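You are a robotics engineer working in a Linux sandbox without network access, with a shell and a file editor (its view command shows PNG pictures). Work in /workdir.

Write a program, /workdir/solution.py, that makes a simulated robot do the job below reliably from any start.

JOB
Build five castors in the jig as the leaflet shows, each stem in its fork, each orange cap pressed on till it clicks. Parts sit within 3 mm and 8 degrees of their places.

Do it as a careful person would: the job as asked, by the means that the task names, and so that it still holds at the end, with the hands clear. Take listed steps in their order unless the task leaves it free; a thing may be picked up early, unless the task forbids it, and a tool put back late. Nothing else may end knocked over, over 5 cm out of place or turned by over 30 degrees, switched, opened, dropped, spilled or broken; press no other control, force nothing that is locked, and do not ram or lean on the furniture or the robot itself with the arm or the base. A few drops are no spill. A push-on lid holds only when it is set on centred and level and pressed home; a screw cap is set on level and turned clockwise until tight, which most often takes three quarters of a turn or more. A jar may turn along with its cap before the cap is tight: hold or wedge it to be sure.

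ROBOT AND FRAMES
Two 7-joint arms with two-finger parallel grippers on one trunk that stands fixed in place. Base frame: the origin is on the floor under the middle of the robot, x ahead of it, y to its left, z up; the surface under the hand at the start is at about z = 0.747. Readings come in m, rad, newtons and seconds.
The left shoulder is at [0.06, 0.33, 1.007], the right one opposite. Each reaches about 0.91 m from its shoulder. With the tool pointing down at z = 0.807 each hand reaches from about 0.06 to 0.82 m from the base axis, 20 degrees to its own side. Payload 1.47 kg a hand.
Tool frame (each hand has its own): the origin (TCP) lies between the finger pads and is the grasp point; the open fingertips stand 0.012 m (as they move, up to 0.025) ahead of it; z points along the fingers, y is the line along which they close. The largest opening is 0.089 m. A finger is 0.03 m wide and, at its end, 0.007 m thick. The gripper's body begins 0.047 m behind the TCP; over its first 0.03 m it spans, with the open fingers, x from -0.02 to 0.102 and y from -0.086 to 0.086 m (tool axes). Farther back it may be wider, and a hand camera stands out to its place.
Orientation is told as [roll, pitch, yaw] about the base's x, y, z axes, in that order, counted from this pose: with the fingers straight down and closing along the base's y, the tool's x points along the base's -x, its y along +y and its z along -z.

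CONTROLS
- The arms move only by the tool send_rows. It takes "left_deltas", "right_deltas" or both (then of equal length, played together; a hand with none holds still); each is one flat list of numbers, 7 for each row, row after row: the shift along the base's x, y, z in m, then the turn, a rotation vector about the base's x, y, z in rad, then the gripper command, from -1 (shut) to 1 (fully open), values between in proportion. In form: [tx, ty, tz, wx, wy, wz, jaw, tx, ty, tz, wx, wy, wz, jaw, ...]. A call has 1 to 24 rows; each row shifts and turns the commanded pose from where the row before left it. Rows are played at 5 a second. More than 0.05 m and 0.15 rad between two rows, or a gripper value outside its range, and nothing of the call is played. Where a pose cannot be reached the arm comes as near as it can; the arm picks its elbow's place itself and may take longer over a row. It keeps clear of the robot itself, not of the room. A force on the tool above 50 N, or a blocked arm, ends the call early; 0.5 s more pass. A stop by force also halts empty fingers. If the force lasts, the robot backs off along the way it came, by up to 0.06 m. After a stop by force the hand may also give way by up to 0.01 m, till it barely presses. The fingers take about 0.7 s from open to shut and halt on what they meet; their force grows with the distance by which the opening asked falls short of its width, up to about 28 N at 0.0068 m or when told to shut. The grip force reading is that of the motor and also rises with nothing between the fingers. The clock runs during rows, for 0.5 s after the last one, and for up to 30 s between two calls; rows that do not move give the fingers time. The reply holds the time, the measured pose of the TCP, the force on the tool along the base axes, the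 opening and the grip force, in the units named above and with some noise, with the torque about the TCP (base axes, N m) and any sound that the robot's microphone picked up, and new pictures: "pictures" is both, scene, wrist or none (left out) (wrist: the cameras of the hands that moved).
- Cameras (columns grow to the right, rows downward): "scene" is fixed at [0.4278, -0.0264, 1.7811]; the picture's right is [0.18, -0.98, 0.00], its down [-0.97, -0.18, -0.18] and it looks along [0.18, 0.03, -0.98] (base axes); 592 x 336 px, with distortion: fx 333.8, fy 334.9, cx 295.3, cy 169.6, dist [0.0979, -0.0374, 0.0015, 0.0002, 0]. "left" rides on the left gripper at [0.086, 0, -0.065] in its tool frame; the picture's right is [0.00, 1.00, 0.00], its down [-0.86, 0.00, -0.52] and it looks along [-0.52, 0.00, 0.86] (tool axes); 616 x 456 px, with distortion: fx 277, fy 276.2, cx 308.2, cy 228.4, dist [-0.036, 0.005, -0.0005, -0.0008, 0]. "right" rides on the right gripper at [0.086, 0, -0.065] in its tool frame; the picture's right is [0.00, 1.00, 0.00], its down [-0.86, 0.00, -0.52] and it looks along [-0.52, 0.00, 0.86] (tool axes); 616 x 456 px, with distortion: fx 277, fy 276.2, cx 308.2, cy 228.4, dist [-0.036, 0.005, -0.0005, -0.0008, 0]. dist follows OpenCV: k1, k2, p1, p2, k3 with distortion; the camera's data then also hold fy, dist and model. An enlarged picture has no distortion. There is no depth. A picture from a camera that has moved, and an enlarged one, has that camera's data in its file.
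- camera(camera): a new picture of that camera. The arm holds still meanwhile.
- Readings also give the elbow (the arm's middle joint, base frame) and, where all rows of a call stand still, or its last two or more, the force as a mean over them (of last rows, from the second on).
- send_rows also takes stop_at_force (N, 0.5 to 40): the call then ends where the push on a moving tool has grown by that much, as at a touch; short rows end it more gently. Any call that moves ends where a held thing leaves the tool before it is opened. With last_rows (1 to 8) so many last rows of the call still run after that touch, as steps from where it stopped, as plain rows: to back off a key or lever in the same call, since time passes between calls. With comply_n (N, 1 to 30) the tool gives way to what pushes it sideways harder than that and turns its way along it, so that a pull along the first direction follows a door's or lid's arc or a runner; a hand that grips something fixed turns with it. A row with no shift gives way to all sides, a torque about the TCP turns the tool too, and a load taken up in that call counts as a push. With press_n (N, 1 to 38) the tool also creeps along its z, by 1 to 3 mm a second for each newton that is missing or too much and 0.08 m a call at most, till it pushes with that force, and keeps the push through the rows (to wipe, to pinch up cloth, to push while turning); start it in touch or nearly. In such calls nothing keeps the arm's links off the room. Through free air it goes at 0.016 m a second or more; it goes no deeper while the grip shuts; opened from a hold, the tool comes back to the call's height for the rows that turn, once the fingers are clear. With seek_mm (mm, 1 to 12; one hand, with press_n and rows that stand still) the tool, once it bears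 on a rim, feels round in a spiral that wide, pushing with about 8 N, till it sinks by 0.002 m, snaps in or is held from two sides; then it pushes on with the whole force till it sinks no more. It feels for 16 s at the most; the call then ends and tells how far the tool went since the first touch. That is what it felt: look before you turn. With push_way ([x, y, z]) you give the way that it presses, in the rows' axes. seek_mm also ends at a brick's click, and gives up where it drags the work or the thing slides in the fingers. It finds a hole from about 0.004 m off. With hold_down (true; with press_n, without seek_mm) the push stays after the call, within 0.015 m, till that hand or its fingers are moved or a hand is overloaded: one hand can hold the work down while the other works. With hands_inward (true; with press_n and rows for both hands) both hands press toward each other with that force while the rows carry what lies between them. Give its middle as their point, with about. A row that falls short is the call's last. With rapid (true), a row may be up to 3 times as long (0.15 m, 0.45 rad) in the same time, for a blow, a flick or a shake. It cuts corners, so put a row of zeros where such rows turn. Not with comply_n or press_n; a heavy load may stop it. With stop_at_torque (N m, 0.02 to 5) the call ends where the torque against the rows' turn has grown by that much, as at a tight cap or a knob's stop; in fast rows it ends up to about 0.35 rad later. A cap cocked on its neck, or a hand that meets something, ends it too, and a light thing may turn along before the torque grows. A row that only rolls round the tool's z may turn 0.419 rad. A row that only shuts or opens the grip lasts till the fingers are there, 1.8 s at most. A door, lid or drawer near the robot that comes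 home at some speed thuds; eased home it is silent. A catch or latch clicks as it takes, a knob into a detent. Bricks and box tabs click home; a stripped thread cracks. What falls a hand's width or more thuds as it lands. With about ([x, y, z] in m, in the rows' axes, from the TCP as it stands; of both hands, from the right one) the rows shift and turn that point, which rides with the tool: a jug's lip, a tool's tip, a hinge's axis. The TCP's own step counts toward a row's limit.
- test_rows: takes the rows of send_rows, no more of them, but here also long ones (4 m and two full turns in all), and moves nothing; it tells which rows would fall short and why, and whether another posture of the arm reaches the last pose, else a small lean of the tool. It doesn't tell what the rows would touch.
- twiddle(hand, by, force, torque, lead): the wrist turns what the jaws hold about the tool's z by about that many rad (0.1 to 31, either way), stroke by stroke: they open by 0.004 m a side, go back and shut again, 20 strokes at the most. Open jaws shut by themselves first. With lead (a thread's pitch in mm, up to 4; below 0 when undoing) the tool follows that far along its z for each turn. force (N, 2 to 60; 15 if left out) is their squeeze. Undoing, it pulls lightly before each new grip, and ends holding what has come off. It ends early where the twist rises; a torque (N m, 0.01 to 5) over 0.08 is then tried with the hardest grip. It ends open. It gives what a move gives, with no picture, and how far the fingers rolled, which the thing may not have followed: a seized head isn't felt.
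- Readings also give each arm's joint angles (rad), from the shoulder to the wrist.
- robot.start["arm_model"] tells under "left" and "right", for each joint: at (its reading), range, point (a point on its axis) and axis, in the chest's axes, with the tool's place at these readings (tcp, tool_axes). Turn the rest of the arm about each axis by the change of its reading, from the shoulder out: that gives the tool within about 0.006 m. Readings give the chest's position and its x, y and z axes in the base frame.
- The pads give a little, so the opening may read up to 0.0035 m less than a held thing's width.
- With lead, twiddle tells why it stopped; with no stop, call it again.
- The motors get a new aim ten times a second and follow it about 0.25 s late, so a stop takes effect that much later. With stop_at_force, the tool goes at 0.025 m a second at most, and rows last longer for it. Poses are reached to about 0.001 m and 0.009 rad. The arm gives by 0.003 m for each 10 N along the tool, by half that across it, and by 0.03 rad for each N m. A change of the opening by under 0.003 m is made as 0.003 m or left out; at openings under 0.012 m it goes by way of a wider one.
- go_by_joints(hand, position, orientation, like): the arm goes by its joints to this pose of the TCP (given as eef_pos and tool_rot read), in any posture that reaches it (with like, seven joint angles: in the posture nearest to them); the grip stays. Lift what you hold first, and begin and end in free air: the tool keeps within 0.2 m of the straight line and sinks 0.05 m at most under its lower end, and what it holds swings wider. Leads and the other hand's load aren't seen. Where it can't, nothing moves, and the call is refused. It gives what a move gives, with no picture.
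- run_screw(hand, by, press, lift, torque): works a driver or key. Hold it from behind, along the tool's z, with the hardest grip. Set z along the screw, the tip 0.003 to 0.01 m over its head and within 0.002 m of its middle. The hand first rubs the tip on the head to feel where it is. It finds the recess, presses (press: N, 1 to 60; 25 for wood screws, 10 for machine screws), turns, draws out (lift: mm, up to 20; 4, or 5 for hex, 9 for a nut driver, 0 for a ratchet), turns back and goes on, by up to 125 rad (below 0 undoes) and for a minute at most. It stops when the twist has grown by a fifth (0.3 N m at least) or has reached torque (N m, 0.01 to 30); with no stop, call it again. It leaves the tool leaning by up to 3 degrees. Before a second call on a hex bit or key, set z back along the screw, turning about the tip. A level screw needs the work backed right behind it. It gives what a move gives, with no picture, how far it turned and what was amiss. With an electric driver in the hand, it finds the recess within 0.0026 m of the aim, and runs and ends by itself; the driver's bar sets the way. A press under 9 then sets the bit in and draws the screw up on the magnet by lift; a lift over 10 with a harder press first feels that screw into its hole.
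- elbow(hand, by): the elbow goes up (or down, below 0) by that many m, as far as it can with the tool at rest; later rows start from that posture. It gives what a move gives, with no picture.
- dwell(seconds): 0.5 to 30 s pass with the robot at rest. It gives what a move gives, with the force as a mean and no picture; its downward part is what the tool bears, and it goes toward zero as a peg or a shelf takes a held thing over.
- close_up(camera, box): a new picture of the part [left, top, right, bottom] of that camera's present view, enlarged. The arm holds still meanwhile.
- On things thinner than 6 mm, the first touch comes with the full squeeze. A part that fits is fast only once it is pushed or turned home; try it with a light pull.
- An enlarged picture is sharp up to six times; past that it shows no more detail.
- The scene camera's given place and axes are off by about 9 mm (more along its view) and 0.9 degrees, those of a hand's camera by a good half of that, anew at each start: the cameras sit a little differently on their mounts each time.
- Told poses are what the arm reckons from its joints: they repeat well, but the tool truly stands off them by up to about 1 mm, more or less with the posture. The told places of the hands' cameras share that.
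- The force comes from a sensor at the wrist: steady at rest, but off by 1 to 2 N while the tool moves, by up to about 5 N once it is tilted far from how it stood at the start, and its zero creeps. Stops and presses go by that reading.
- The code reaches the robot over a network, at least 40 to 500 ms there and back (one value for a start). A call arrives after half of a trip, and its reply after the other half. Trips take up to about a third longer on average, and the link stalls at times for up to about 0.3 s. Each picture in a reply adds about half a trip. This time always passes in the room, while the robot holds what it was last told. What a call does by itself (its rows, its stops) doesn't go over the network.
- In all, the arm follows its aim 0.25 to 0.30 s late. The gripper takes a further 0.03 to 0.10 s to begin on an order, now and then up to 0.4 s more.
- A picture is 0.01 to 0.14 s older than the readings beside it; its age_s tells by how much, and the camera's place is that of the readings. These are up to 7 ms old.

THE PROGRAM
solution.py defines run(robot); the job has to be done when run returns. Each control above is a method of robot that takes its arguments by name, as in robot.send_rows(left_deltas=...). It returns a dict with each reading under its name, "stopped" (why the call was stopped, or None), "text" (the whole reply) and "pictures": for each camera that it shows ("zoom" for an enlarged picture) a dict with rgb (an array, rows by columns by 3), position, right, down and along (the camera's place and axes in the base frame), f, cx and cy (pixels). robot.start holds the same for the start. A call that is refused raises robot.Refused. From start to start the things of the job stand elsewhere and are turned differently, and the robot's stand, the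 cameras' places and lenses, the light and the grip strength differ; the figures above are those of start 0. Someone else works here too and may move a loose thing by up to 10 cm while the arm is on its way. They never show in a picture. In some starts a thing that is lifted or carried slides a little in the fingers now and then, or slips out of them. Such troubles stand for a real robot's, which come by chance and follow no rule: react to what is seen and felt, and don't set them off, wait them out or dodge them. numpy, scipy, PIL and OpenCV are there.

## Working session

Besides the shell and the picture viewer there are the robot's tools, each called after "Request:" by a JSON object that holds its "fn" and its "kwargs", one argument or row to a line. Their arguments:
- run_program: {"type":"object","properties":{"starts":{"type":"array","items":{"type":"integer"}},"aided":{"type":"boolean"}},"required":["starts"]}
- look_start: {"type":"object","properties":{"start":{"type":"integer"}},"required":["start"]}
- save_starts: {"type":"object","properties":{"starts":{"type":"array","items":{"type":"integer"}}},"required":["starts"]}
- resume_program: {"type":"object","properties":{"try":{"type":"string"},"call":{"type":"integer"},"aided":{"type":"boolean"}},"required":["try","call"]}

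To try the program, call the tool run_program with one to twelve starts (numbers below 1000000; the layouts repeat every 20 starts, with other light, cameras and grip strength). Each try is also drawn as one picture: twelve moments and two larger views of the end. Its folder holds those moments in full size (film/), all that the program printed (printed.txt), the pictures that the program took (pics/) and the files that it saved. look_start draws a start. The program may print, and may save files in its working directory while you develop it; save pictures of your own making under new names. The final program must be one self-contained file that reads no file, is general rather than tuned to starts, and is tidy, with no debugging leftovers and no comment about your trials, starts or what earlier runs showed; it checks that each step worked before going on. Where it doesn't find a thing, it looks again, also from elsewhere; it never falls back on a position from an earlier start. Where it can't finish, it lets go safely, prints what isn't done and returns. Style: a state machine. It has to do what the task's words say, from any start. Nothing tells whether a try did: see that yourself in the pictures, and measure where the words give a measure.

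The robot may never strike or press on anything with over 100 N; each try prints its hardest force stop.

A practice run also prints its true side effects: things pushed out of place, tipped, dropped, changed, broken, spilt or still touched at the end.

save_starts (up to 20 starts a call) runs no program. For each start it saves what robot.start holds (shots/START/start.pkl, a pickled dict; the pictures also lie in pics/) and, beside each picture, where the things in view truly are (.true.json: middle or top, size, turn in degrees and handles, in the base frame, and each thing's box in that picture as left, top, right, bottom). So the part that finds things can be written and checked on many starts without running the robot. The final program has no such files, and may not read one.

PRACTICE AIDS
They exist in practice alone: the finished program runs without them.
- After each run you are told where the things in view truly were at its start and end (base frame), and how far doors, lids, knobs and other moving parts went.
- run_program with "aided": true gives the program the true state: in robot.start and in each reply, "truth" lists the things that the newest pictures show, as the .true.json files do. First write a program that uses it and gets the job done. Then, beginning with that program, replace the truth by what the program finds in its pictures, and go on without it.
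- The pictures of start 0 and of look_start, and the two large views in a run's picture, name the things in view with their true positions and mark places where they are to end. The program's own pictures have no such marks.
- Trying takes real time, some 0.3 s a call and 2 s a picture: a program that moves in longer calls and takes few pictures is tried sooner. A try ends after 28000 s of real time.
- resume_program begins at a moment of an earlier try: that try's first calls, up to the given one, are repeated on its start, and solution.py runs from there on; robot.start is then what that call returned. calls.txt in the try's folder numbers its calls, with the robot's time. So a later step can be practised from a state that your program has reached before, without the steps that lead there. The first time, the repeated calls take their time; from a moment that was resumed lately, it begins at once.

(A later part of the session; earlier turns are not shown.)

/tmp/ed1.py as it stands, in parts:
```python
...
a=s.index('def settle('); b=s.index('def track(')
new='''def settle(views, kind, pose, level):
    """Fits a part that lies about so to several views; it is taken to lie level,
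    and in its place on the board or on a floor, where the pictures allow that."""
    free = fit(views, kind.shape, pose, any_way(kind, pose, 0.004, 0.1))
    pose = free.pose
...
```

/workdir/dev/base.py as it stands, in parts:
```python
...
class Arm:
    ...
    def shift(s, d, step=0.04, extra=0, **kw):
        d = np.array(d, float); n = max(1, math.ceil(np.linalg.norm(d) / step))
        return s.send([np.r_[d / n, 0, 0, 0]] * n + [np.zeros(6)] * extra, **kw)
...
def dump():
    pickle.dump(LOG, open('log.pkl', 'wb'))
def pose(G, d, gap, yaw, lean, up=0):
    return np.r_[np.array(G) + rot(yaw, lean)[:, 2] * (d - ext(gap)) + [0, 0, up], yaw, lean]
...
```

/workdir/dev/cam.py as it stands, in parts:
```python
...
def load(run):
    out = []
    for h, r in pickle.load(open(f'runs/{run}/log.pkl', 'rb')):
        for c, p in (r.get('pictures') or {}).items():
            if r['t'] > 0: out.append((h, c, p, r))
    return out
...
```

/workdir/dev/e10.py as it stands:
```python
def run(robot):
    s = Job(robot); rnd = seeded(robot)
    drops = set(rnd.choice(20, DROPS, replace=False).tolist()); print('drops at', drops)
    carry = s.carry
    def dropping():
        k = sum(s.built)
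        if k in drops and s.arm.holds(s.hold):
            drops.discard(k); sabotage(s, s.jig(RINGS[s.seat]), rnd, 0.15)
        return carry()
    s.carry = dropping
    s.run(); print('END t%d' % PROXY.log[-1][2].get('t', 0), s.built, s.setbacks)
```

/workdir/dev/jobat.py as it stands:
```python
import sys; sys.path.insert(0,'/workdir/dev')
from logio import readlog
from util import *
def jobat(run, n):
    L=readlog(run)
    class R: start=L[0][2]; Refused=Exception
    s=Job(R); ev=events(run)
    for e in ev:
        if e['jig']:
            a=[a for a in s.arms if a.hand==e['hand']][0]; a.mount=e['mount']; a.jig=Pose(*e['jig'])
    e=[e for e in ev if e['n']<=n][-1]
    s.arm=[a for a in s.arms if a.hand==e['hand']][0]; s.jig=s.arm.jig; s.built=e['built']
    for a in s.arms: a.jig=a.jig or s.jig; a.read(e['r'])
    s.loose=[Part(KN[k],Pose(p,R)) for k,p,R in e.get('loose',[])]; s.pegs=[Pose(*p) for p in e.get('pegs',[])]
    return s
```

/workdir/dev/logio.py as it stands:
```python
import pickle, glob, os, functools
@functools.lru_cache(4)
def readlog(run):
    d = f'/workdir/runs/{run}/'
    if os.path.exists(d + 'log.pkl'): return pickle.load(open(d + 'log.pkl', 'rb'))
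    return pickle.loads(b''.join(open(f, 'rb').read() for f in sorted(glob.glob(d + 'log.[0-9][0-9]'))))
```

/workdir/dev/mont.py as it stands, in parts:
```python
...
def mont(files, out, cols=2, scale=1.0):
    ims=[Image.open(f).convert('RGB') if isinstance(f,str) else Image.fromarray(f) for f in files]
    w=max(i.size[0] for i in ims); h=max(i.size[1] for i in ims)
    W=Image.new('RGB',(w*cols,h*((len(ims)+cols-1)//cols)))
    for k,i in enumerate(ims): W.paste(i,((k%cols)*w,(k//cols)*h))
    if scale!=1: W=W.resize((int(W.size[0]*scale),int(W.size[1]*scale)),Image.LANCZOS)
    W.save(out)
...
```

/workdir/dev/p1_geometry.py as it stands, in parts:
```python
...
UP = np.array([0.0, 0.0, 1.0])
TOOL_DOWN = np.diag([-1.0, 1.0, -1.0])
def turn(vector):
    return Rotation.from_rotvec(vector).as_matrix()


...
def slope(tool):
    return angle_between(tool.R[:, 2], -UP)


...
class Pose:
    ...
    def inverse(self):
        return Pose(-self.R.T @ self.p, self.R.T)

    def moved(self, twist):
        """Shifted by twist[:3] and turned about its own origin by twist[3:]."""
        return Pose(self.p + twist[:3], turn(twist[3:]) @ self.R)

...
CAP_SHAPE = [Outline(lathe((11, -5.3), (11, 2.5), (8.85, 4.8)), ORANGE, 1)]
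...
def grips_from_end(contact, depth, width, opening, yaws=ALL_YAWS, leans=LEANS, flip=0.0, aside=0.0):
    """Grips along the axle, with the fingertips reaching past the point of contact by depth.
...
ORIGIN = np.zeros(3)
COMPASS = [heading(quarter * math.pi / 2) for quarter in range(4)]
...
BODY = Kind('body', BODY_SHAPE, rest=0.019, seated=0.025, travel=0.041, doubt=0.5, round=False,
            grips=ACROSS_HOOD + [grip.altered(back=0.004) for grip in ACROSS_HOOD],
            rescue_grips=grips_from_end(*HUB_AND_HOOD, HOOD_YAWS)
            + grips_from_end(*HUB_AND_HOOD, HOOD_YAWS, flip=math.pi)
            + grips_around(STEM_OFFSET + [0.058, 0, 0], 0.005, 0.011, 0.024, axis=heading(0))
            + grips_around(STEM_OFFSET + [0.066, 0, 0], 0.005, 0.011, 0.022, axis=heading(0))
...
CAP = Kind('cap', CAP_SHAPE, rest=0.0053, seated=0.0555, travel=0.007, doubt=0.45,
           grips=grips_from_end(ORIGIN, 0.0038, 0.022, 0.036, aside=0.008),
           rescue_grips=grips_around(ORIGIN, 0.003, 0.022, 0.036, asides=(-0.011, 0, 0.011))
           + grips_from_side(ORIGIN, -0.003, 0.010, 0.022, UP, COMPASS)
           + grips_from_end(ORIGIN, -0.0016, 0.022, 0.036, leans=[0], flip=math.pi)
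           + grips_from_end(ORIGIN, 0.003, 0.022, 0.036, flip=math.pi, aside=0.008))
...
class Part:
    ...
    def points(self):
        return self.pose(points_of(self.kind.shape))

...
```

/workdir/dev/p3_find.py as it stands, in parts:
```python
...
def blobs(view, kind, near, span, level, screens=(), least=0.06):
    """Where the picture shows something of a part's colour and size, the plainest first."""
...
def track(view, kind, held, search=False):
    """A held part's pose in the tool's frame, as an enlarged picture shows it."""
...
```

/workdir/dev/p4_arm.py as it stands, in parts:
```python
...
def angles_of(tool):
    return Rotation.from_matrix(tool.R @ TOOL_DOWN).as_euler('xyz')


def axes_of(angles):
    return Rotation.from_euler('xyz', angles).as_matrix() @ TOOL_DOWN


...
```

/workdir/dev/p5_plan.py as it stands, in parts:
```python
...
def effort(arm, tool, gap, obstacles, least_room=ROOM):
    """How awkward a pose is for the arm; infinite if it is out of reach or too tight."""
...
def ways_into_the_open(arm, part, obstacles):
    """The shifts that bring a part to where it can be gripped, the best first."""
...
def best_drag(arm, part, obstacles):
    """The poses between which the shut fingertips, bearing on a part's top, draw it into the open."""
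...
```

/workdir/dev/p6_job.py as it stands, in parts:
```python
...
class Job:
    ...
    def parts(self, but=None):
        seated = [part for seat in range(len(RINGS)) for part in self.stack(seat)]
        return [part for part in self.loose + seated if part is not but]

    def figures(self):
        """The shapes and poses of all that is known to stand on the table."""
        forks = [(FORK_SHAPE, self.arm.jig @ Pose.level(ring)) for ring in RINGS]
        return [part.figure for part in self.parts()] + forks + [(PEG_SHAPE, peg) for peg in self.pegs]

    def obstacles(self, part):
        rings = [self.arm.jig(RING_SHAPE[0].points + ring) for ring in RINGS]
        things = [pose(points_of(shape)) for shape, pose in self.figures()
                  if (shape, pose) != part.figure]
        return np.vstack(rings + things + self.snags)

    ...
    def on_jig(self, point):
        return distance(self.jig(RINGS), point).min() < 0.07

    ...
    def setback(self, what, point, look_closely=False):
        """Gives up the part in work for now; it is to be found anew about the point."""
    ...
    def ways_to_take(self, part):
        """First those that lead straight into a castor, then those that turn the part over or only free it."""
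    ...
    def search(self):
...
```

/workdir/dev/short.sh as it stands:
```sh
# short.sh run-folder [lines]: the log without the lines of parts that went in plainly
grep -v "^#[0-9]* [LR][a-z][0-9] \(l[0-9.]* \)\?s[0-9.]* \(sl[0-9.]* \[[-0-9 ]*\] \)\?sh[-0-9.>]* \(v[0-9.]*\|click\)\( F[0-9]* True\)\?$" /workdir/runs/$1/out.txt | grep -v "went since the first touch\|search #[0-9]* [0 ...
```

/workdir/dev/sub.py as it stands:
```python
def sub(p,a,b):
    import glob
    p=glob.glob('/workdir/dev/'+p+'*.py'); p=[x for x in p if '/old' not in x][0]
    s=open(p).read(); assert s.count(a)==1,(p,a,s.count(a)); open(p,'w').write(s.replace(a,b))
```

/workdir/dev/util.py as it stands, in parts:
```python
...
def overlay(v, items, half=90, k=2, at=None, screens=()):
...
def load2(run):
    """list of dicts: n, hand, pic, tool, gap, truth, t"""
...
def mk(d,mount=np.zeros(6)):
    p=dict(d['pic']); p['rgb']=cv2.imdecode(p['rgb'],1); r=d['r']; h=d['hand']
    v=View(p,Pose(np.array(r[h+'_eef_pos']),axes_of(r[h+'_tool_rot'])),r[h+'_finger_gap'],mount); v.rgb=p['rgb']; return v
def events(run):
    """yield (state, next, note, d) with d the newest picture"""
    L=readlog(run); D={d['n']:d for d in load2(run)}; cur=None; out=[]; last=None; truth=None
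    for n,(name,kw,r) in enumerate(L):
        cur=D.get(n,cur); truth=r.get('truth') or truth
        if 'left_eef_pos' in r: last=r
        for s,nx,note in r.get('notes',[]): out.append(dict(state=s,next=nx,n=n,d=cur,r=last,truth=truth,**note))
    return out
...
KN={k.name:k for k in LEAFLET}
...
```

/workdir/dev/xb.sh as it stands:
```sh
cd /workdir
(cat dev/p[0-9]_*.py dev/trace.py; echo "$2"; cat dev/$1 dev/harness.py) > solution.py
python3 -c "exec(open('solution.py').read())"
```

Request:
{"fn": "resume_program", "kwargs": {
  "try": "026_start61",
  "call": 357,
  "aided": true
}}

```text
start 61: the program ran to its end; ended at 2769 s after 446 calls; force stops 0; side effects: none; picture: runs/030_start61/film.png
truly, at the start (base frame, m): axle wheel middle [0.489, 0.158, 0.777], turned -90.0 degrees; castor body middle [0.496, -0.218, 0.767], turned -180.0 degrees; plain wheel middle [0.491, 0.234, 0.756], turned -86.0 degrees; axle wheel middle [0.566, 0.164, 0.777], turned -82.0 degrees; castor body middle [0.576, -0.218, 0.767], turned -180.0 degrees; plain wheel middle [0.564, 0.251, 0.756], turned -89.0 degrees; axle wheel middle [0.64, 0.175, 0.777], turned -85.0 degrees; castor body middle [0.656, -0.218, 0.767], turned -180.0 degrees; plain wheel middle [0.663, 0.25, 0.756], turned -92.0 degrees; axle wheel middle [0.739, 0.164, 0.777], turned -91.0 degrees; castor body middle [0.736, -0.218, 0.767], turned -180.0 degrees; plain wheel middle [0.745, 0.249, 0.756], turned -82.0 degrees; axle wheel middle [0.813, 0.164, 0.777], turned -85.0 degrees; castor body middle [0.816, -0.218, 0.767], turned -180.0 degrees; plain wheel middle [0.815, 0.243, 0.756], turned -90.0 degrees; axle cap middle [0.513, -0.292, 0.753], turned -92.0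 degrees
truly, at the end (base frame, m): axle wheel middle [0.505, -0.104, 0.781], turned -114.0 degrees; castor body middle [0.525, 0.067, 0.777], turned -90.0 degrees; plain wheel middle [0.505, -0.105, 0.794], turned -97.0 degrees; axle wheel middle [0.61, -0.062, 0.781], turned -97.0 degrees; castor body middle [0.631, 0.024, 0.777], turned -89.0 degrees; plain wheel middle [0.61, -0.062, 0.794], turned -88.0 degrees; axle wheel middle [0.505, -0.019, 0.781], turned -106.0 degrees; castor body middle [0.526, -0.018, 0.777], turned -91.0 degrees; plain wheel middle [0.505, -0.019, 0.794], turned -92.0 degrees; axle wheel middle [0.611, 0.023, 0.781], turned -104.0 degrees; castor body middle [0.63, -0.061, 0.777], turned -89.0 degrees; plain wheel middle [0.611, 0.023, 0.794], turned -81.0 degrees; axle wheel middle [0.505, 0.066, 0.781], turned -89.0 degrees; castor body middle [0.526, -0.103, 0.777], turned -90.0 degrees; plain wheel middle [0.505, 0.065, 0.794], turned -84.0 degrees; axle cap middle [0.505, -0.104, 0.808], turned 154.0 degrees
```

```bash
cd /workdir; sh dev/short.sh 030_start61 90
```

```text
DROP cap #19 [540 -66 753] 0.018000000000000002
cap: it slipped out of the fingers
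  search #22 0004 [546 -68]
  inspect #31 [546 -68] c[545 -68 758] t0 s0.68 |  
DROP cap #75 [590 -23 753] 0.042
cap: it slipped out of the fingers
  search #78 0003 [602 -20] [480  96] [610 -62]
  inspect #87 [602 -20] c[602 -21 758] t179 s0.85 |  
cap: it is not where it was
   #92 Rc4 l3.14 w22 s0.42 t179 z3.5 CHOOSE
  inspect #101 [602 -21] c[602 -21 758] t179 s0.87 |  
cap: it is not where it was
   #106 Rc4 l3.14 w22 s0.41 t179 z3.5 CHOOSE
  inspect #115 [602 -21] c[602 -21 758] t179 s0.87 |  
cap: it is not where it was
   #120 Rc4 l3.14 w22 s0.42 t179 z3.5 CHOOSE
  inspect #129 [602 -21] c[602 -21 758] t180 s0.84 |  
cap: it is not where it was
   #134 Rc4 l3.14 w22 s0.39 t180 z3.5 CHOOSE
  search #136 0003 [602 -21] [476  93] [610 -62] [610  23]
  inspect #145 [602 -21] c[602 -21 758] t179 s0.83 |  
DROP cap #191 [640 -22 753] 0.022
cap: it slipped out of the fingers
  search #194 0002 [602  47] [630 -25] [472  97] [610 -62]
  inspect #203 [602  47] c[611  23 809] t0 s0.80 |  
  inspect #213 [630 -25] c[629 -24 758] t0 s0.49 |  
  inspect #223 [545 -68] c[545 -68 758] t0 s0.68 |  
  inspect #233 [602 -21] c[602 -21 758] t180 s0.85 |  
DRAG #233 [544.6 -68.3 758.1] t0.00 [ 70.7 -70.7   0. ] lean 0.00
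cap: drawn into the open, to be taken there
   end off [-0.5  1.7  0.1] None [0.6, 0.9, 4.1]
  inspect #250 [ 615 -139] c[ 611 -131  758] t0 s0.81 |  
   #255 Rc1 s0.67 t0 z4.0 sl0.93 [ 7 -1 -6  0  8  0] sh13.1 CARRY #268
cap: laid down, to be taken anew
  inspect #282 [377  20] c[378  28 746] t0 s0.79 |  
#288 Lc0 s0.62 t0 z-8.0 sh5.4>5.2>1.2 v1.00 F30 True
  inspect #320 [602 -21] c[601 -22 757] t180 s0.80 |  
  inspect #330 [629 -24] c[628 -24 757] t0 s0.68 |  
  search #333 0002 [ 537 -130] [537  84]
  inspect #343 [ 537 -130] c[ 506 -104  808] t0 s0.80 |  
  inspect #354 [537  84] c[505  66 807] t0 s0.88 |  
  search #359 0002 [540  40]
  inspect #368 [540  40] c[505  66 807] t0 s0.89 |  
  search #371 0002 [491 100] [629  44]
  inspect #380 [491 100] c[505  66 808] t0 s0.86 |  
  inspect #390 [629  44] c[610  23 807] t0 s0.82 |  
  search #412 0002 [539 104]
  inspect #422 [539 104] c[505  66 807] t0 s0.86 |  
Not done: castor 2 lacks its cap
Not done: castor 4 lacks its cap
Not done: castor 2 lacks its cap
Not done: castor 4 lacks its cap
END [4, 3, 4, 3, 4] 9
```

```bash
cd /workdir/dev; cat > t61.py <<'E'
from jobat import *
run=sys.argv[1]; lo,hi=int(sys.argv[2]),int(sys.argv[3])
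ev=[e for e in events(run) if lo<=e['n']<=hi and e['state'] in('grip','carry') and e['held']]
Z=[d for d in load2(run) if d['zoom']]
ims=[]
for e in ev:
    d=[d for d in Z if d['n']<=e['n']][-1]; v=mk(d,e['mount']); print(e['n'],e['state'],e['next'],e['held'][0],v.gap)
    ims.append(overlay(v,[(KN[e['kind']].shape,v.tool@Pose(*e['held']))],half=150,k=1.3))
mont(ims,'/tmp/a.png',4)
E
python3 t61.py 030_start61 255 275
```

```text
263 grip CARRY [ 0.0007 -0.0002  0.021 ] 0.0221
266 carry INSERT [ 0.0079 -0.001   0.0152] 0.0221
268 carry PUT_DOWN [ 0.0079 -0.001   0.0152] 0.0221
```

View /tmp/a.png

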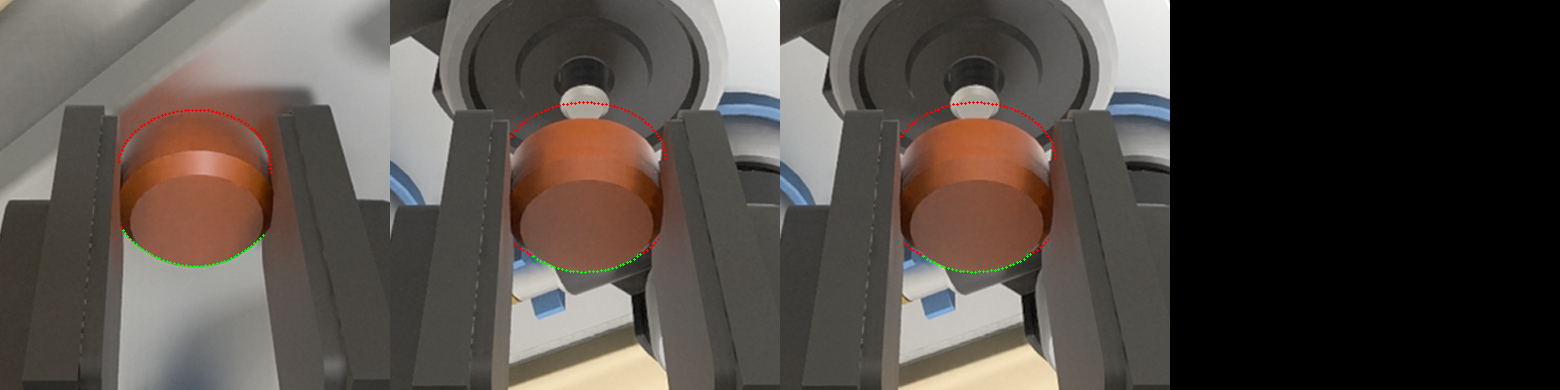

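```bash
cd /workdir/dev; cat > t62.py <<'E'
from jobat import *
out=[]
for run in sys.argv[2:]:
    Z=[d for d in load2(run) if d['zoom']]
    for e in events(run):
        if e['state']=='grip' and e['next']=='CARRY':
            d=[d for d in Z if d['n']<=e['n']][-1]; v=mk(d,e['mount']); H=Pose(*e['held']); K=KN[e['kind']]
            f=track(v,K,H); nx=[d for d in Z if e['n']<d['n']<=e['n']+3]
            g=track(mk(nx[0],e['mount']),K,H) if nx else f
            out.append((run,e['n'],e['kind'],(f.pose.p-H.p)*1e3,f.support,(g.pose.p-H.p)*1e3,g.support))
pickle.dump(out,open(sys.argv[1],'wb'))
E
export OMP_NUM_THREADS=1; python3 t62.py /tmp/o1.pkl $(cd ../runs; ls -d 026*) & python3 t62.py /tmp/o2.pkl $(cd ../runs; ls -d 027* 030*); wait; python3 - <<'E'
import pickle,numpy as np
np.set_printoptions(precision=2,suppress=True)
o=pickle.load(open('/tmp/o1.pkl','rb'))+pickle.load(open('/tmp/o2.pkl','rb'))
for k in ('axle wheel','body','plain wheel','cap'):
    a=[x for x in o if x[2]==k]; f=np.array([x[3] for x in a]); g=np.array([x[5] for x in a])
    P=lambda v:np.percentile(np.linalg.norm(v,axis=1),[50,80,95,100])
    print(k,len(a),'first',P(f),np.median(f,0),'later',P(g),np.median(g,0),'diff',P(g-f))
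    for x in a:
        if np.linalg.norm(x[3])>2.5: print('   ',x[0],x[1],x[3],round(x[4],2),x[5],round(x[6],2))
E
```

```text
axle wheel 87 first [0.33 0.53 0.71 1.36] [-0.11  0.    0.29] later [0.52 0.74 1.01 1.46] [-0.09  0.05  0.29] diff [0.41 0.54 0.76 0.85]
body 84 first [0.88 1.14 1.53 1.99] [-0.5  -0.07  0.61] later [0.77 1.07 1.72 4.59] [-0.26 -0.09  0.49] diff [0.49 0.75 1.39 5.69]
plain wheel 86 first [0.31 0.49 0.77 1.13] [-0.18  0.    0.22] later [0.46 0.66 0.96 1.75] [-0.19  0.01  0.16] diff [0.4  0.58 0.83 1.12]
cap 85 first [1.34 1.76 2.09 9.85] [-0.9  -0.    0.99] later [0.91 1.49 2.06 2.71] [-0.41 -0.09  0.61] diff [0.69 1.24 2.29 9.5 ]
    027_start74 505 [-2.29 -0.11  2.09] 0.6 [-0.69 -0.24  1.38] 0.87
    030_start61 263 [-7.82  0.5   5.97] 0.56 [-0.39 -0.26  0.1 ] 0.92
```

```bash
cd /workdir; python3 - <<'E'
import glob,re,numpy as np
n=0;caps=[]
for f in sorted(glob.glob('runs/0[12]*/out.txt')):
    for l in open(f):
        m=re.search(r'sl[\d.]+ \[([-\d ]+)\]',l); v=np.array(m.group(1).split(),int) if m else np.zeros(6)
        if np.abs(v[:3]).max()>=2: print(f[5:16],l.strip()[:110])
        q=re.search(r'[LR]c\d.* sh([-\d.>]+)',l)
        if q and f[5:8]>='023': caps.append((abs(v[0]),q.group(1).count('>')))
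caps=np.array(caps)
for k in (0,1,2): print(k,np.bincount(caps[caps[:,0]==k,1].astype(int)))
E
```

```text
019_start44 #456 Rc1 s0.92 sl0.85 [ 1  0 -2  0 36  0] sh7.5>7.4>3.3 v1.00 F20 True
020_start51 #208 La2 l0.28 s0.89 sl0.95 [0 0 2 0 5 0] sh2.3>0.1 v0.90
020_start51 #542 Rc0 l0.22 s0.86 sl0.94 [-1  0  2  0 19  0] sh2.0 v1.00 F20 True
023_start59 #106 La4 s0.84 sl0.93 [0 0 7 0 4 0] sh1.8 v0.85
024_start59 sl0.83 [ 0  0 -2 16 12 33] sh0.5 v0.67
026_start64 #52 La0 s0.86 sl0.92 [ 0  0 13  0  0  0] sh-0.0 v0.83
026_start66 #225 Rb3 s0.88 sl0.73 [ -2   0   0   1 -35  83] sh0.2 v0.66
026_start68 #162 La1 s0.88 sl0.93 [ 0  0 11  0 15  0] sh0.1 v0.88
026_start68 #430 Rc4 s0.85 sl0.88 [ 0  0 -3  0  1  0] sh5.7>1.8 v1.00 F30 True
027_start70 #433 Rc2 l3.14 w22 s0.92 t179 z-8.5 sl0.84 [ 1  1 -4  0 27  0] sh7.0>6.7>3.0 v0.98 F30 True
027_start71 #343 Rb3 s0.84 sl0.61 [  2   1  -3 -37 -83  -5] sh4.6>4.3>4.2>4.7 CARRY #360
027_start71 #343 Rb3 s0.84 sl0.61 [  2   1  -3 -37 -83  -5] sh4.6>4.3>4.2>4.7 sl0.53 [ -1   0   2  20 -31  14] sh1.3 v0.73
027_start71 #663 Lc0 s0.65 t0 z-8.0 sl0.90 [ 1  0 -2  0 44  0] sh8.1>3.2>3.1 v0.98 F30 True
027_start72 #496 Rc1 s0.78 sl0.88 [ 1 -1 -2  0 41  0] sh7.3>7.3>7.3>3.0 v1.00 F20 True
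027_start72 #628 Lc0 l3.14 w22 s1.00 t179 z-8.5 sl0.21 [ 3  0 -1  0 -4  0] sh10.5 CARRY #664
027_start72 #628 Lc0 l3.14 w22 s1.00 t179 z-8.5 sl0.21 [ 3  0 -1  0 -4  0] sh10.5 sl0.68 [-4  2  7  0 53  0] sh1.1 v1.00 F
0 [56 17 27  4]
1 [0 1 5 4]
2 []
```

```bash
cd /workdir/dev; PYTHONPATH=. python3 - <<'E'
from sub import sub
sub('p3_', '''    ways = [shift(x, 0.0005), shift(y, 0.0003), shift(z, 0.001), 0.005 * swing]
''', '''    ways = [shift(y, 0.0003), shift(z, 0.001), 0.005 * swing]
    if kind is not CAP:  # which is too small for its size to tell its distance
        ways += [shift(x, 0.0005)]
''')
sub('p3_', '''    screens = [other.figure for other in others if kind is BODY]  # dark on dark shows no edge
''', '''    # A body shows no edge against other dark parts; a cap is hidden by those that stand higher.
    screens = [other.figure for other in others if kind is BODY or (kind is CAP and other.pose.p[2] > pose.p[2] + 0.01)]
''')
sub('p6_', '''        spots = blobs(view, self.wanted, point, 0.16, self.level, self.figures() * (self.wanted is not CAP), least)
''', '''        screens = [(shape, pose) for shape, pose in self.figures() if self.wanted is not CAP or shape is CAP_SHAPE]
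        spots = blobs(view, self.wanted, point, 0.16, self.level, screens, least)
''')
sub('p6_', '''        known += [part.pose.p for part in self.parts() if part.kind is self.wanted is CAP]
''', '')
sub('p6_', '''        if not seen.likely:
            return self.setback('it is not where it was', part.pose.p, look_closely=seen.support > 0.4)
        part.pose = seen.pose
''', '''        if seen.likely:
            part.pose = seen.pose
        elif not (part.kind is CAP and self.on_jig(part.pose.p)):  # where the castors may well hide it
            return self.setback('it is not where it was', part.pose.p, look_closely=seen.support > 0.4)
''')
sub('p5_', '''    top = np.r_[part.pose.p[:2], part.points[:, 2].max()]
    tools = [touch.tool for touch in grips_from_end(top, 0, 0, 0, aside=0.013)
             if effort(arm, touch.tool, 0, obstacles) < math.inf]
    for way in ways_into_the_open(arm, part, obstacles) if tools else []:
        paths = [[tool.moved(shift(way, share)) for share in np.linspace(0, 1, 4)] for tool in tools]
        costs = [sum(effort(arm, tool, 0, obstacles) for tool in path) for path in paths]
        if min(costs) < math.inf:
            return paths[np.argmin(costs)]
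    return None
''', '''    top = np.r_[part.pose.p[:2], part.points[:, 2].max()]
    tools = ranked((effort(arm, touch.tool, 0, obstacles) + np.linalg.norm(aside), touch.tool)
                   for aside in [ORIGIN, *COMPASS] for touch in grips_from_end(top + 0.005 * aside, 0, 0, 0, aside=0.013))
    for way in ways_into_the_open(arm, part, obstacles) if tools else []:
        for tool in tools[:200]:
            if all(effort(arm, tool.moved(shift(way, share)), 0, obstacles) < math.inf for share in (0.25, 0.5, 0.75, 1)):
                return tool, tool.moved(shift(way, 1))
    return None
''')
sub('p5_', '''    return [way for cost, way in sorted(options, key=lambda option: option[0]) if cost < math.inf]
''', '''    return ranked(options)
''')
sub('p5_', '''+ 3 * length, way))''', '''+ 9 * length, way))''')
sub('p5_', '''                options.append((strain + 2 * abs(roll), grip, pose))
    return [option[1:] for option in sorted(options, key=lambda option: option[0])]
''', '''                options.append((strain + 2 * abs(roll), (grip, pose)))
    return ranked(options)
''')
sub('p5_', '''def clearance(points, gap):
''', '''def ranked(options):
    """Of choices given as (cost, choice), those that are possible, the best first."""
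    return [choice for cost, choice in sorted(options, key=lambda option: option[0]) if cost < math.inf]


def clearance(points, gap):
''')
sub('p6_', '''        arm, start, end = self.arm, self.path[0], self.path[-1]
''', '''        arm, (start, end) = self.arm, self.path
''')
E
cat > t63.py <<'E'
from jobat import *
s=jobat(sys.argv[1],int(sys.argv[2])); print(s.built)
for p in s.loose:
  if s.on_jig(p.pose.p) or len(sys.argv)>3:
    t=time.time(); print(p.kind.name,s.jig.inverse()(p.pose.p),p.pose.tilt)
    print([(arm.hand,g and (round(g.slant,2),round(g.risk,2))) for arm,seat,g in s.ways_to_take(p)][-4:], time.time()-t)
    for a in s.arms[:1]:
        t=time.time(); P=best_drag(a,p,s.obstacles(p)); print(a.hand,P and (a.jig.inverse()(P[0].p),P[-1].p-P[0].p,slope(P[0]),angles_of(P[0])),time.time()-t)
E
export OMP_NUM_THREADS=1; python3 t62.py /tmp/o1.pkl $(cd ../runs; ls -d 026* 027* 030*) & python3 t63.py 030_start61 331; wait; python3 - <<'E'
import pickle,numpy as np
np.set_printoptions(precision=2,suppress=True)
o=pickle.load(open('/tmp/o1.pkl','rb'))
for k in ('cap',):
    a=[x for x in o if x[2]==k]; f=np.array([x[3] for x in a]); g=np.array([x[5] for x in a])
    P=lambda v:np.percentile(np.linalg.norm(v,axis=1),[50,80,95,100])
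    print(k,len(a),'first',P(f),np.median(f,0),'later',P(g),np.median(g,0),'diff',P(g-f), (g-f).std(0))
E
```

```text
[4, 3, 4, 3, 4]
cap [ 0.0547 -0.0019  0.0048] 3.141592653589793
[('right', None), ('left', None), ('right', None), ('left', None)] 33.483824253082275
right None 13.779063940048218
cap [ 0.0818 -0.0049  0.0053] 2.9802322387695312e-08
[('right', None), ('left', None), ('right', None), ('left', None)] 32.100189208984375
right (array([ 0.0887, -0.003 ,  0.0343]), array([ 0.0462, -0.0191,  0.    ]), 0.08000000000000071, array([-0.    , -0.08  ,  0.7854])) 7.847972393035889
cap 85 first [0.2  0.29 0.41 0.58] [ 0.15 -0.   -0.12] later [0.43 0.65 0.98 3.37] [ 0.11 -0.09 -0.05] diff [0.4  0.65 0.96 3.22] [0.07 0.27 0.53]
```

```bash
cd /workdir/dev; PYTHONPATH=. python3 - <<'E'
from sub import sub
sub('p6_', '''step=0.002, press_n=4, push_way=[0, 0, -1])
''', '''step=0.002, press_n=4, push_way=[0, 0, -1], stop_at_force=10)
''')
sub('p5_', '''    tools = ranked((effort(arm, touch.tool, 0, obstacles) + np.linalg.norm(aside), touch.tool)
                   for aside in [ORIGIN, *COMPASS] for touch in grips_from_end(top + 0.005 * aside, 0, 0, 0, aside=0.013))
    for way in ways_into_the_open(arm, part, obstacles) if tools else []:
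        for tool in tools[:200]:
            if all(effort(arm, tool.moved(shift(way, share)), 0, obstacles) < math.inf for share in (0.25, 0.5, 0.75, 1)):
                return tool, tool.moved(shift(way, 1))
''', '''    tools = ranked((effort(arm, touch.tool, 0, obstacles) + np.linalg.norm(off), touch.tool)
                   for off in [ORIGIN, *COMPASS] for touch in grips_from_end(top + 0.005 * off, 0, 0, 0, aside=0.013))
    for way in ways_into_the_open(arm, part, obstacles) if tools else []:
        for start in tools[:200]:
            path = [start.moved(shift(way, share)) for share in (0.25, 0.5, 0.75, 1)]
            if all(effort(arm, tool, 0, obstacles) < math.inf for tool in path):
                return start, path[-1]
''')
E
python3 rb3.py 026_start61 357 e13.py 'NOTIGHT = True; SPOTS = [(42, -4), (92, -3), (-6, 39), (270, 134), (30, -45)]'
```

```text
(357, 'release', 'CHOOSE') [3, 3, 3, 3, 3] plain wheel left
```

Request:
{"fn": "resume_program", "kwargs": {
  "try": "026_start61",
  "call": 357,
  "aided": true
}}

```text
start 61: the program ran to its end; ended at 2682 s after 587 calls; force stops 0; side effects: none; picture: runs/031_start61/film.png
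truly, at the start (base frame, m): axle wheel middle [0.489, 0.158, 0.777], turned -90.0 degrees; castor body middle [0.496, -0.218, 0.767], turned -180.0 degrees; plain wheel middle [0.491, 0.234, 0.756], turned -86.0 degrees; axle wheel middle [0.566, 0.164, 0.777], turned -82.0 degrees; castor body middle [0.576, -0.218, 0.767], turned -180.0 degrees; plain wheel middle [0.564, 0.251, 0.756], turned -89.0 degrees; axle wheel middle [0.64, 0.175, 0.777], turned -85.0 degrees; castor body middle [0.656, -0.218, 0.767], turned -180.0 degrees; plain wheel middle [0.663, 0.25, 0.756], turned -92.0 degrees; axle wheel middle [0.739, 0.164, 0.777], turned -91.0 degrees; castor body middle [0.736, -0.218, 0.767], turned -180.0 degrees; plain wheel middle [0.745, 0.249, 0.756], turned -82.0 degrees; axle wheel middle [0.813, 0.164, 0.777], turned -85.0 degrees; castor body middle [0.816, -0.218, 0.767], turned -180.0 degrees; plain wheel middle [0.815, 0.243, 0.756], turned -90.0 degrees; axle cap middle [0.513, -0.292, 0.753], turned -92.0 degrees
truly, at the end (base frame, m): axle wheel middle [0.506, -0.105, 0.781], turned -109.0 degrees; castor body middle [0.526, 0.067, 0.777], turned -90.0 degrees; plain wheel middle [0.506, -0.105, 0.794], turned -93.0 degrees; axle wheel middle [0.61, -0.062, 0.781], turned -97.0 degrees; castor body middle [0.63, 0.024, 0.777], turned -90.0 degrees; plain wheel middle [0.61, -0.062, 0.794], turned -88.0 degrees; axle wheel middle [0.505, -0.02, 0.781], turned -105.0 degrees; castor body middle [0.525, -0.019, 0.777], turned -90.0 degrees; plain wheel middle [0.505, -0.02, 0.794], turned -90.0 degrees; axle wheel middle [0.61, 0.023, 0.781], turned -104.0 degrees; castor body middle [0.631, -0.061, 0.777], turned -91.0 degrees;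 plain wheel middle [0.61, 0.022, 0.794], turned -70.0 degrees; axle wheel middle [0.505, 0.066, 0.781], turned -90.0 degrees; castor body middle [0.526, -0.103, 0.777], turned -89.0 degrees; plain wheel middle [0.505, 0.066, 0.794], turned -84.0 degrees; axle cap middle [0.506, -0.105, 0.808], turned 89.0 degrees
```

```bash
cd /workdir; sh dev/short.sh 031_start61 90
```

```text
DROP cap #18 [590 -23 753] 0.042
cap: it slipped out of the fingers
  search #21 0004 [584 -27] [610 -62]
  inspect #30 [584 -27] c[584 -28 758] t179 s0.94 | axle ca[589 -23 794] t17 
DROP cap #73 [640 -22 753] 0.05
cap: it slipped out of the fingers
  search #76 0003 [640 -23]
  inspect #85 [640 -23] c[639 -23 758] t0 s0.78 | axle ca[589 -23 794] t17 
DROP cap #129 [541  20 753] 0.03
cap: it slipped out of the fingers
  search #132 0002 [526  18]
  inspect #141 [526  18] c[529  16 763] t92 s0.78 | axle ca[589 -23 794] t17 
  inspect #151 [584 -28] c[584 -28 758] t180 s0.97 | axle ca[589 -23 794] t17 
  inspect #161 [639 -23] c[639 -23 758] t0 s0.78 | axle ca[589 -23 794] t17 
DRAG #163 [529.3  15.8 762.6] t1.62 [11.1 -4.6  0. ] lean 0.08
cap: drawn into the open, to be taken there
   end off [ 0.3 -0.5 -0.4] None [0.1, 0.3, 2.8]
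  inspect #177 [540  11] c[530   6 763] t104 s0.82 | axle ca[589 -23 794] t17 
  inspect #187 [584 -28] c[583 -29 757] t179 s0.85 | axle ca[589 -23 794] t17 
  inspect #197 [639 -23] c[639 -23 757] t0 s0.76 | axle ca[589 -23 794] t17 
DRAG #197 [529.7   6.3 762.9] t1.83 [ 14.1 -14.1   0. ] lean 0.08
cap: drawn into the open, to be taken there
   end off [ 0.1 -0.4 -3. ] None [-0.4, -0.4, 2.7]
  inspect #212 [544  -8] c[535   1 763] t104 s0.80 | axle ca[589 -23 794] t17 
   #217 Lc0 l1.82 w22 s0.43 t104 z9.7 hand over #225 PUT_DOWN
cap: laid down, to be taken anew
  inspect #239 [377 -60] c[358 -69 745] t180 s1.00 | axle ca[589 -23 794] t17 
   #245 Rc1 l3.14 w22 s1.00 t180 z-8.5 hand over #286 CARRY
#245 Rc1 l3.14 w22 s1.00 t180 z-8.5 sh1.7 v1.00 F30 True
  inspect #308 [583 -29] c[584 -29 757] t180 s0.86 | axle ca[589 -23 794] t17 
  inspect #318 [639 -23] c[639 -23 757] t0 s0.72 | axle ca[589 -23 794] t17 
DRAG #320 [583.6 -29.1 756.6] t3.14 [-21.2  21.2   0. ] lean 0.08
cap: drawn into the open, to be taken there
   end off [ 2.4 -0.3  1. ] None [2.4, -3.1, 3.1]
  inspect #334 [562  -8] c[564  -8 758] t179 s0.93 | axle ca[564  -8 757] t180 
   #339 Rc3 l3.14 w22 s0.81 t179 z3.5 hand over #373 CARRY
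DROP cap #378 [816 115 752] 0.006
cap: it slipped out of the fingers
  search #381 0001 [810 109]
  inspect #391 [810 109] c[809 109 745] t0 s0.92 |  
#395 Lc0 l0.50 s0.89 t0 z-8.0 sl0.87 [ 0  0 -1  0 37  0] sh6.7>6.5>6.5>1.7 v0.96 F30 True
  inspect #429 [639 -23] c[639 -23 757] t0 s0.67 |  
DRAG #431 [638.7 -23.1 757.1] t0.00 [ 46.2 -19.1   0. ] lean 0.00
cap: drawn into the open, to be taken there
   end off [-41.7  19.    1.1] stopped in row 4 (right hand): the force on the tool changed by as much as was asked; the commanded pose now lies on th
  inspect #445 [685 -42] c[643 -23 758] t0 s0.72 |  
  inspect #455 [643 -23] c[643 -23 758] t0 s0.85 |  
DRAG #455 [643.3 -22.9 758.1] t0.00 [ 35.4 -35.4   0. ] lean 0.00
cap: drawn into the open, to be taken there
   end off [ 1.6 -0.2  0.2] None [1.5, -1.2, 4.0]
  inspect #471 [679 -58] c[677 -55 758] t0 s0.82 |  
DROP cap #489 [578 -64 753] 0.026000000000000002
cap: it slipped out of the fingers
  search #492 0000 [ 585 -130] [610 -62]
  inspect #501 [ 585 -130] c[ 584 -127  763] t89 s0.88 |  
   #505 Rc3 l1.57 w10 s0.99 t90 z7.3 hand over #512 PUT_DOWN
cap: laid down, to be taken anew
  inspect #528 [377  21] c[367  26 750] t85 s0.91 |  
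   #534 Lc3 l1.07 w22 s0.95 t84 z-3.9 hand over #542 PUT_DOWN
cap: laid down, to be taken anew
  inspect #556 [377 -60] c[382 -60 745] t0 s0.77 |  
#562 Rc3 s0.64 t0 z-8.0 sl0.88 [  0   1   0   0 -18   0] sh5.0>1.3 v1.00 F20 True
END [4, 4, 4, 4, 4] 13
```

```bash
cd /workdir/dev; ls ../runs | tail -3; diff <(cat old6/p[0-9]_*.py) <(cat p[0-9]_*.py) | grep -c '^[<>]'; PYTHONPATH=. python3 - <<'E'
from sub import sub
sub('p4_', '''    return Rotation.from_matrix(tool.R @ TOOL_DOWN).as_euler('xyz')
''', '''    """The tool's roll, pitch and yaw, as the robot tells them."""
    yaw = math.atan2(-tool.R[1, 0], -tool.R[0, 0])
    rest = turn(-UP * yaw) @ tool.R @ TOOL_DOWN
    return np.array([math.atan2(-rest[1, 2], rest[1, 1]), math.atan2(-rest[2, 0], rest[0, 0]), yaw])
''')
E
python3 - <<'E'
from util import *
Rs=list(Rotation.random(2000,random_state=0).as_matrix())+[axes_of([a,s*math.pi/2,b]) for a in (0,1,-2) for b in (0,.5,3) for s in (1,-1)]
print(max(np.abs(axes_of(angles_of(Pose(ORIGIN,R)))-R).max() for R in Rs), max(np.abs(angles_of(Pose(ORIGIN,R))-Rotation.from_matrix(R@TOOL_DOWN).as_euler('xyz')).max() for R in Rs[:2000]))
E
awk 'length>120' p[0-9]_*.py; mkdir -p old7; cp p[0-9]_*.py old7; sh xb.sh e10.py 'DROPS = 3'
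```

```text
029_start60
030_start61
031_start61
113
7.771561172376096e-16 3.3306690738754696e-15
```

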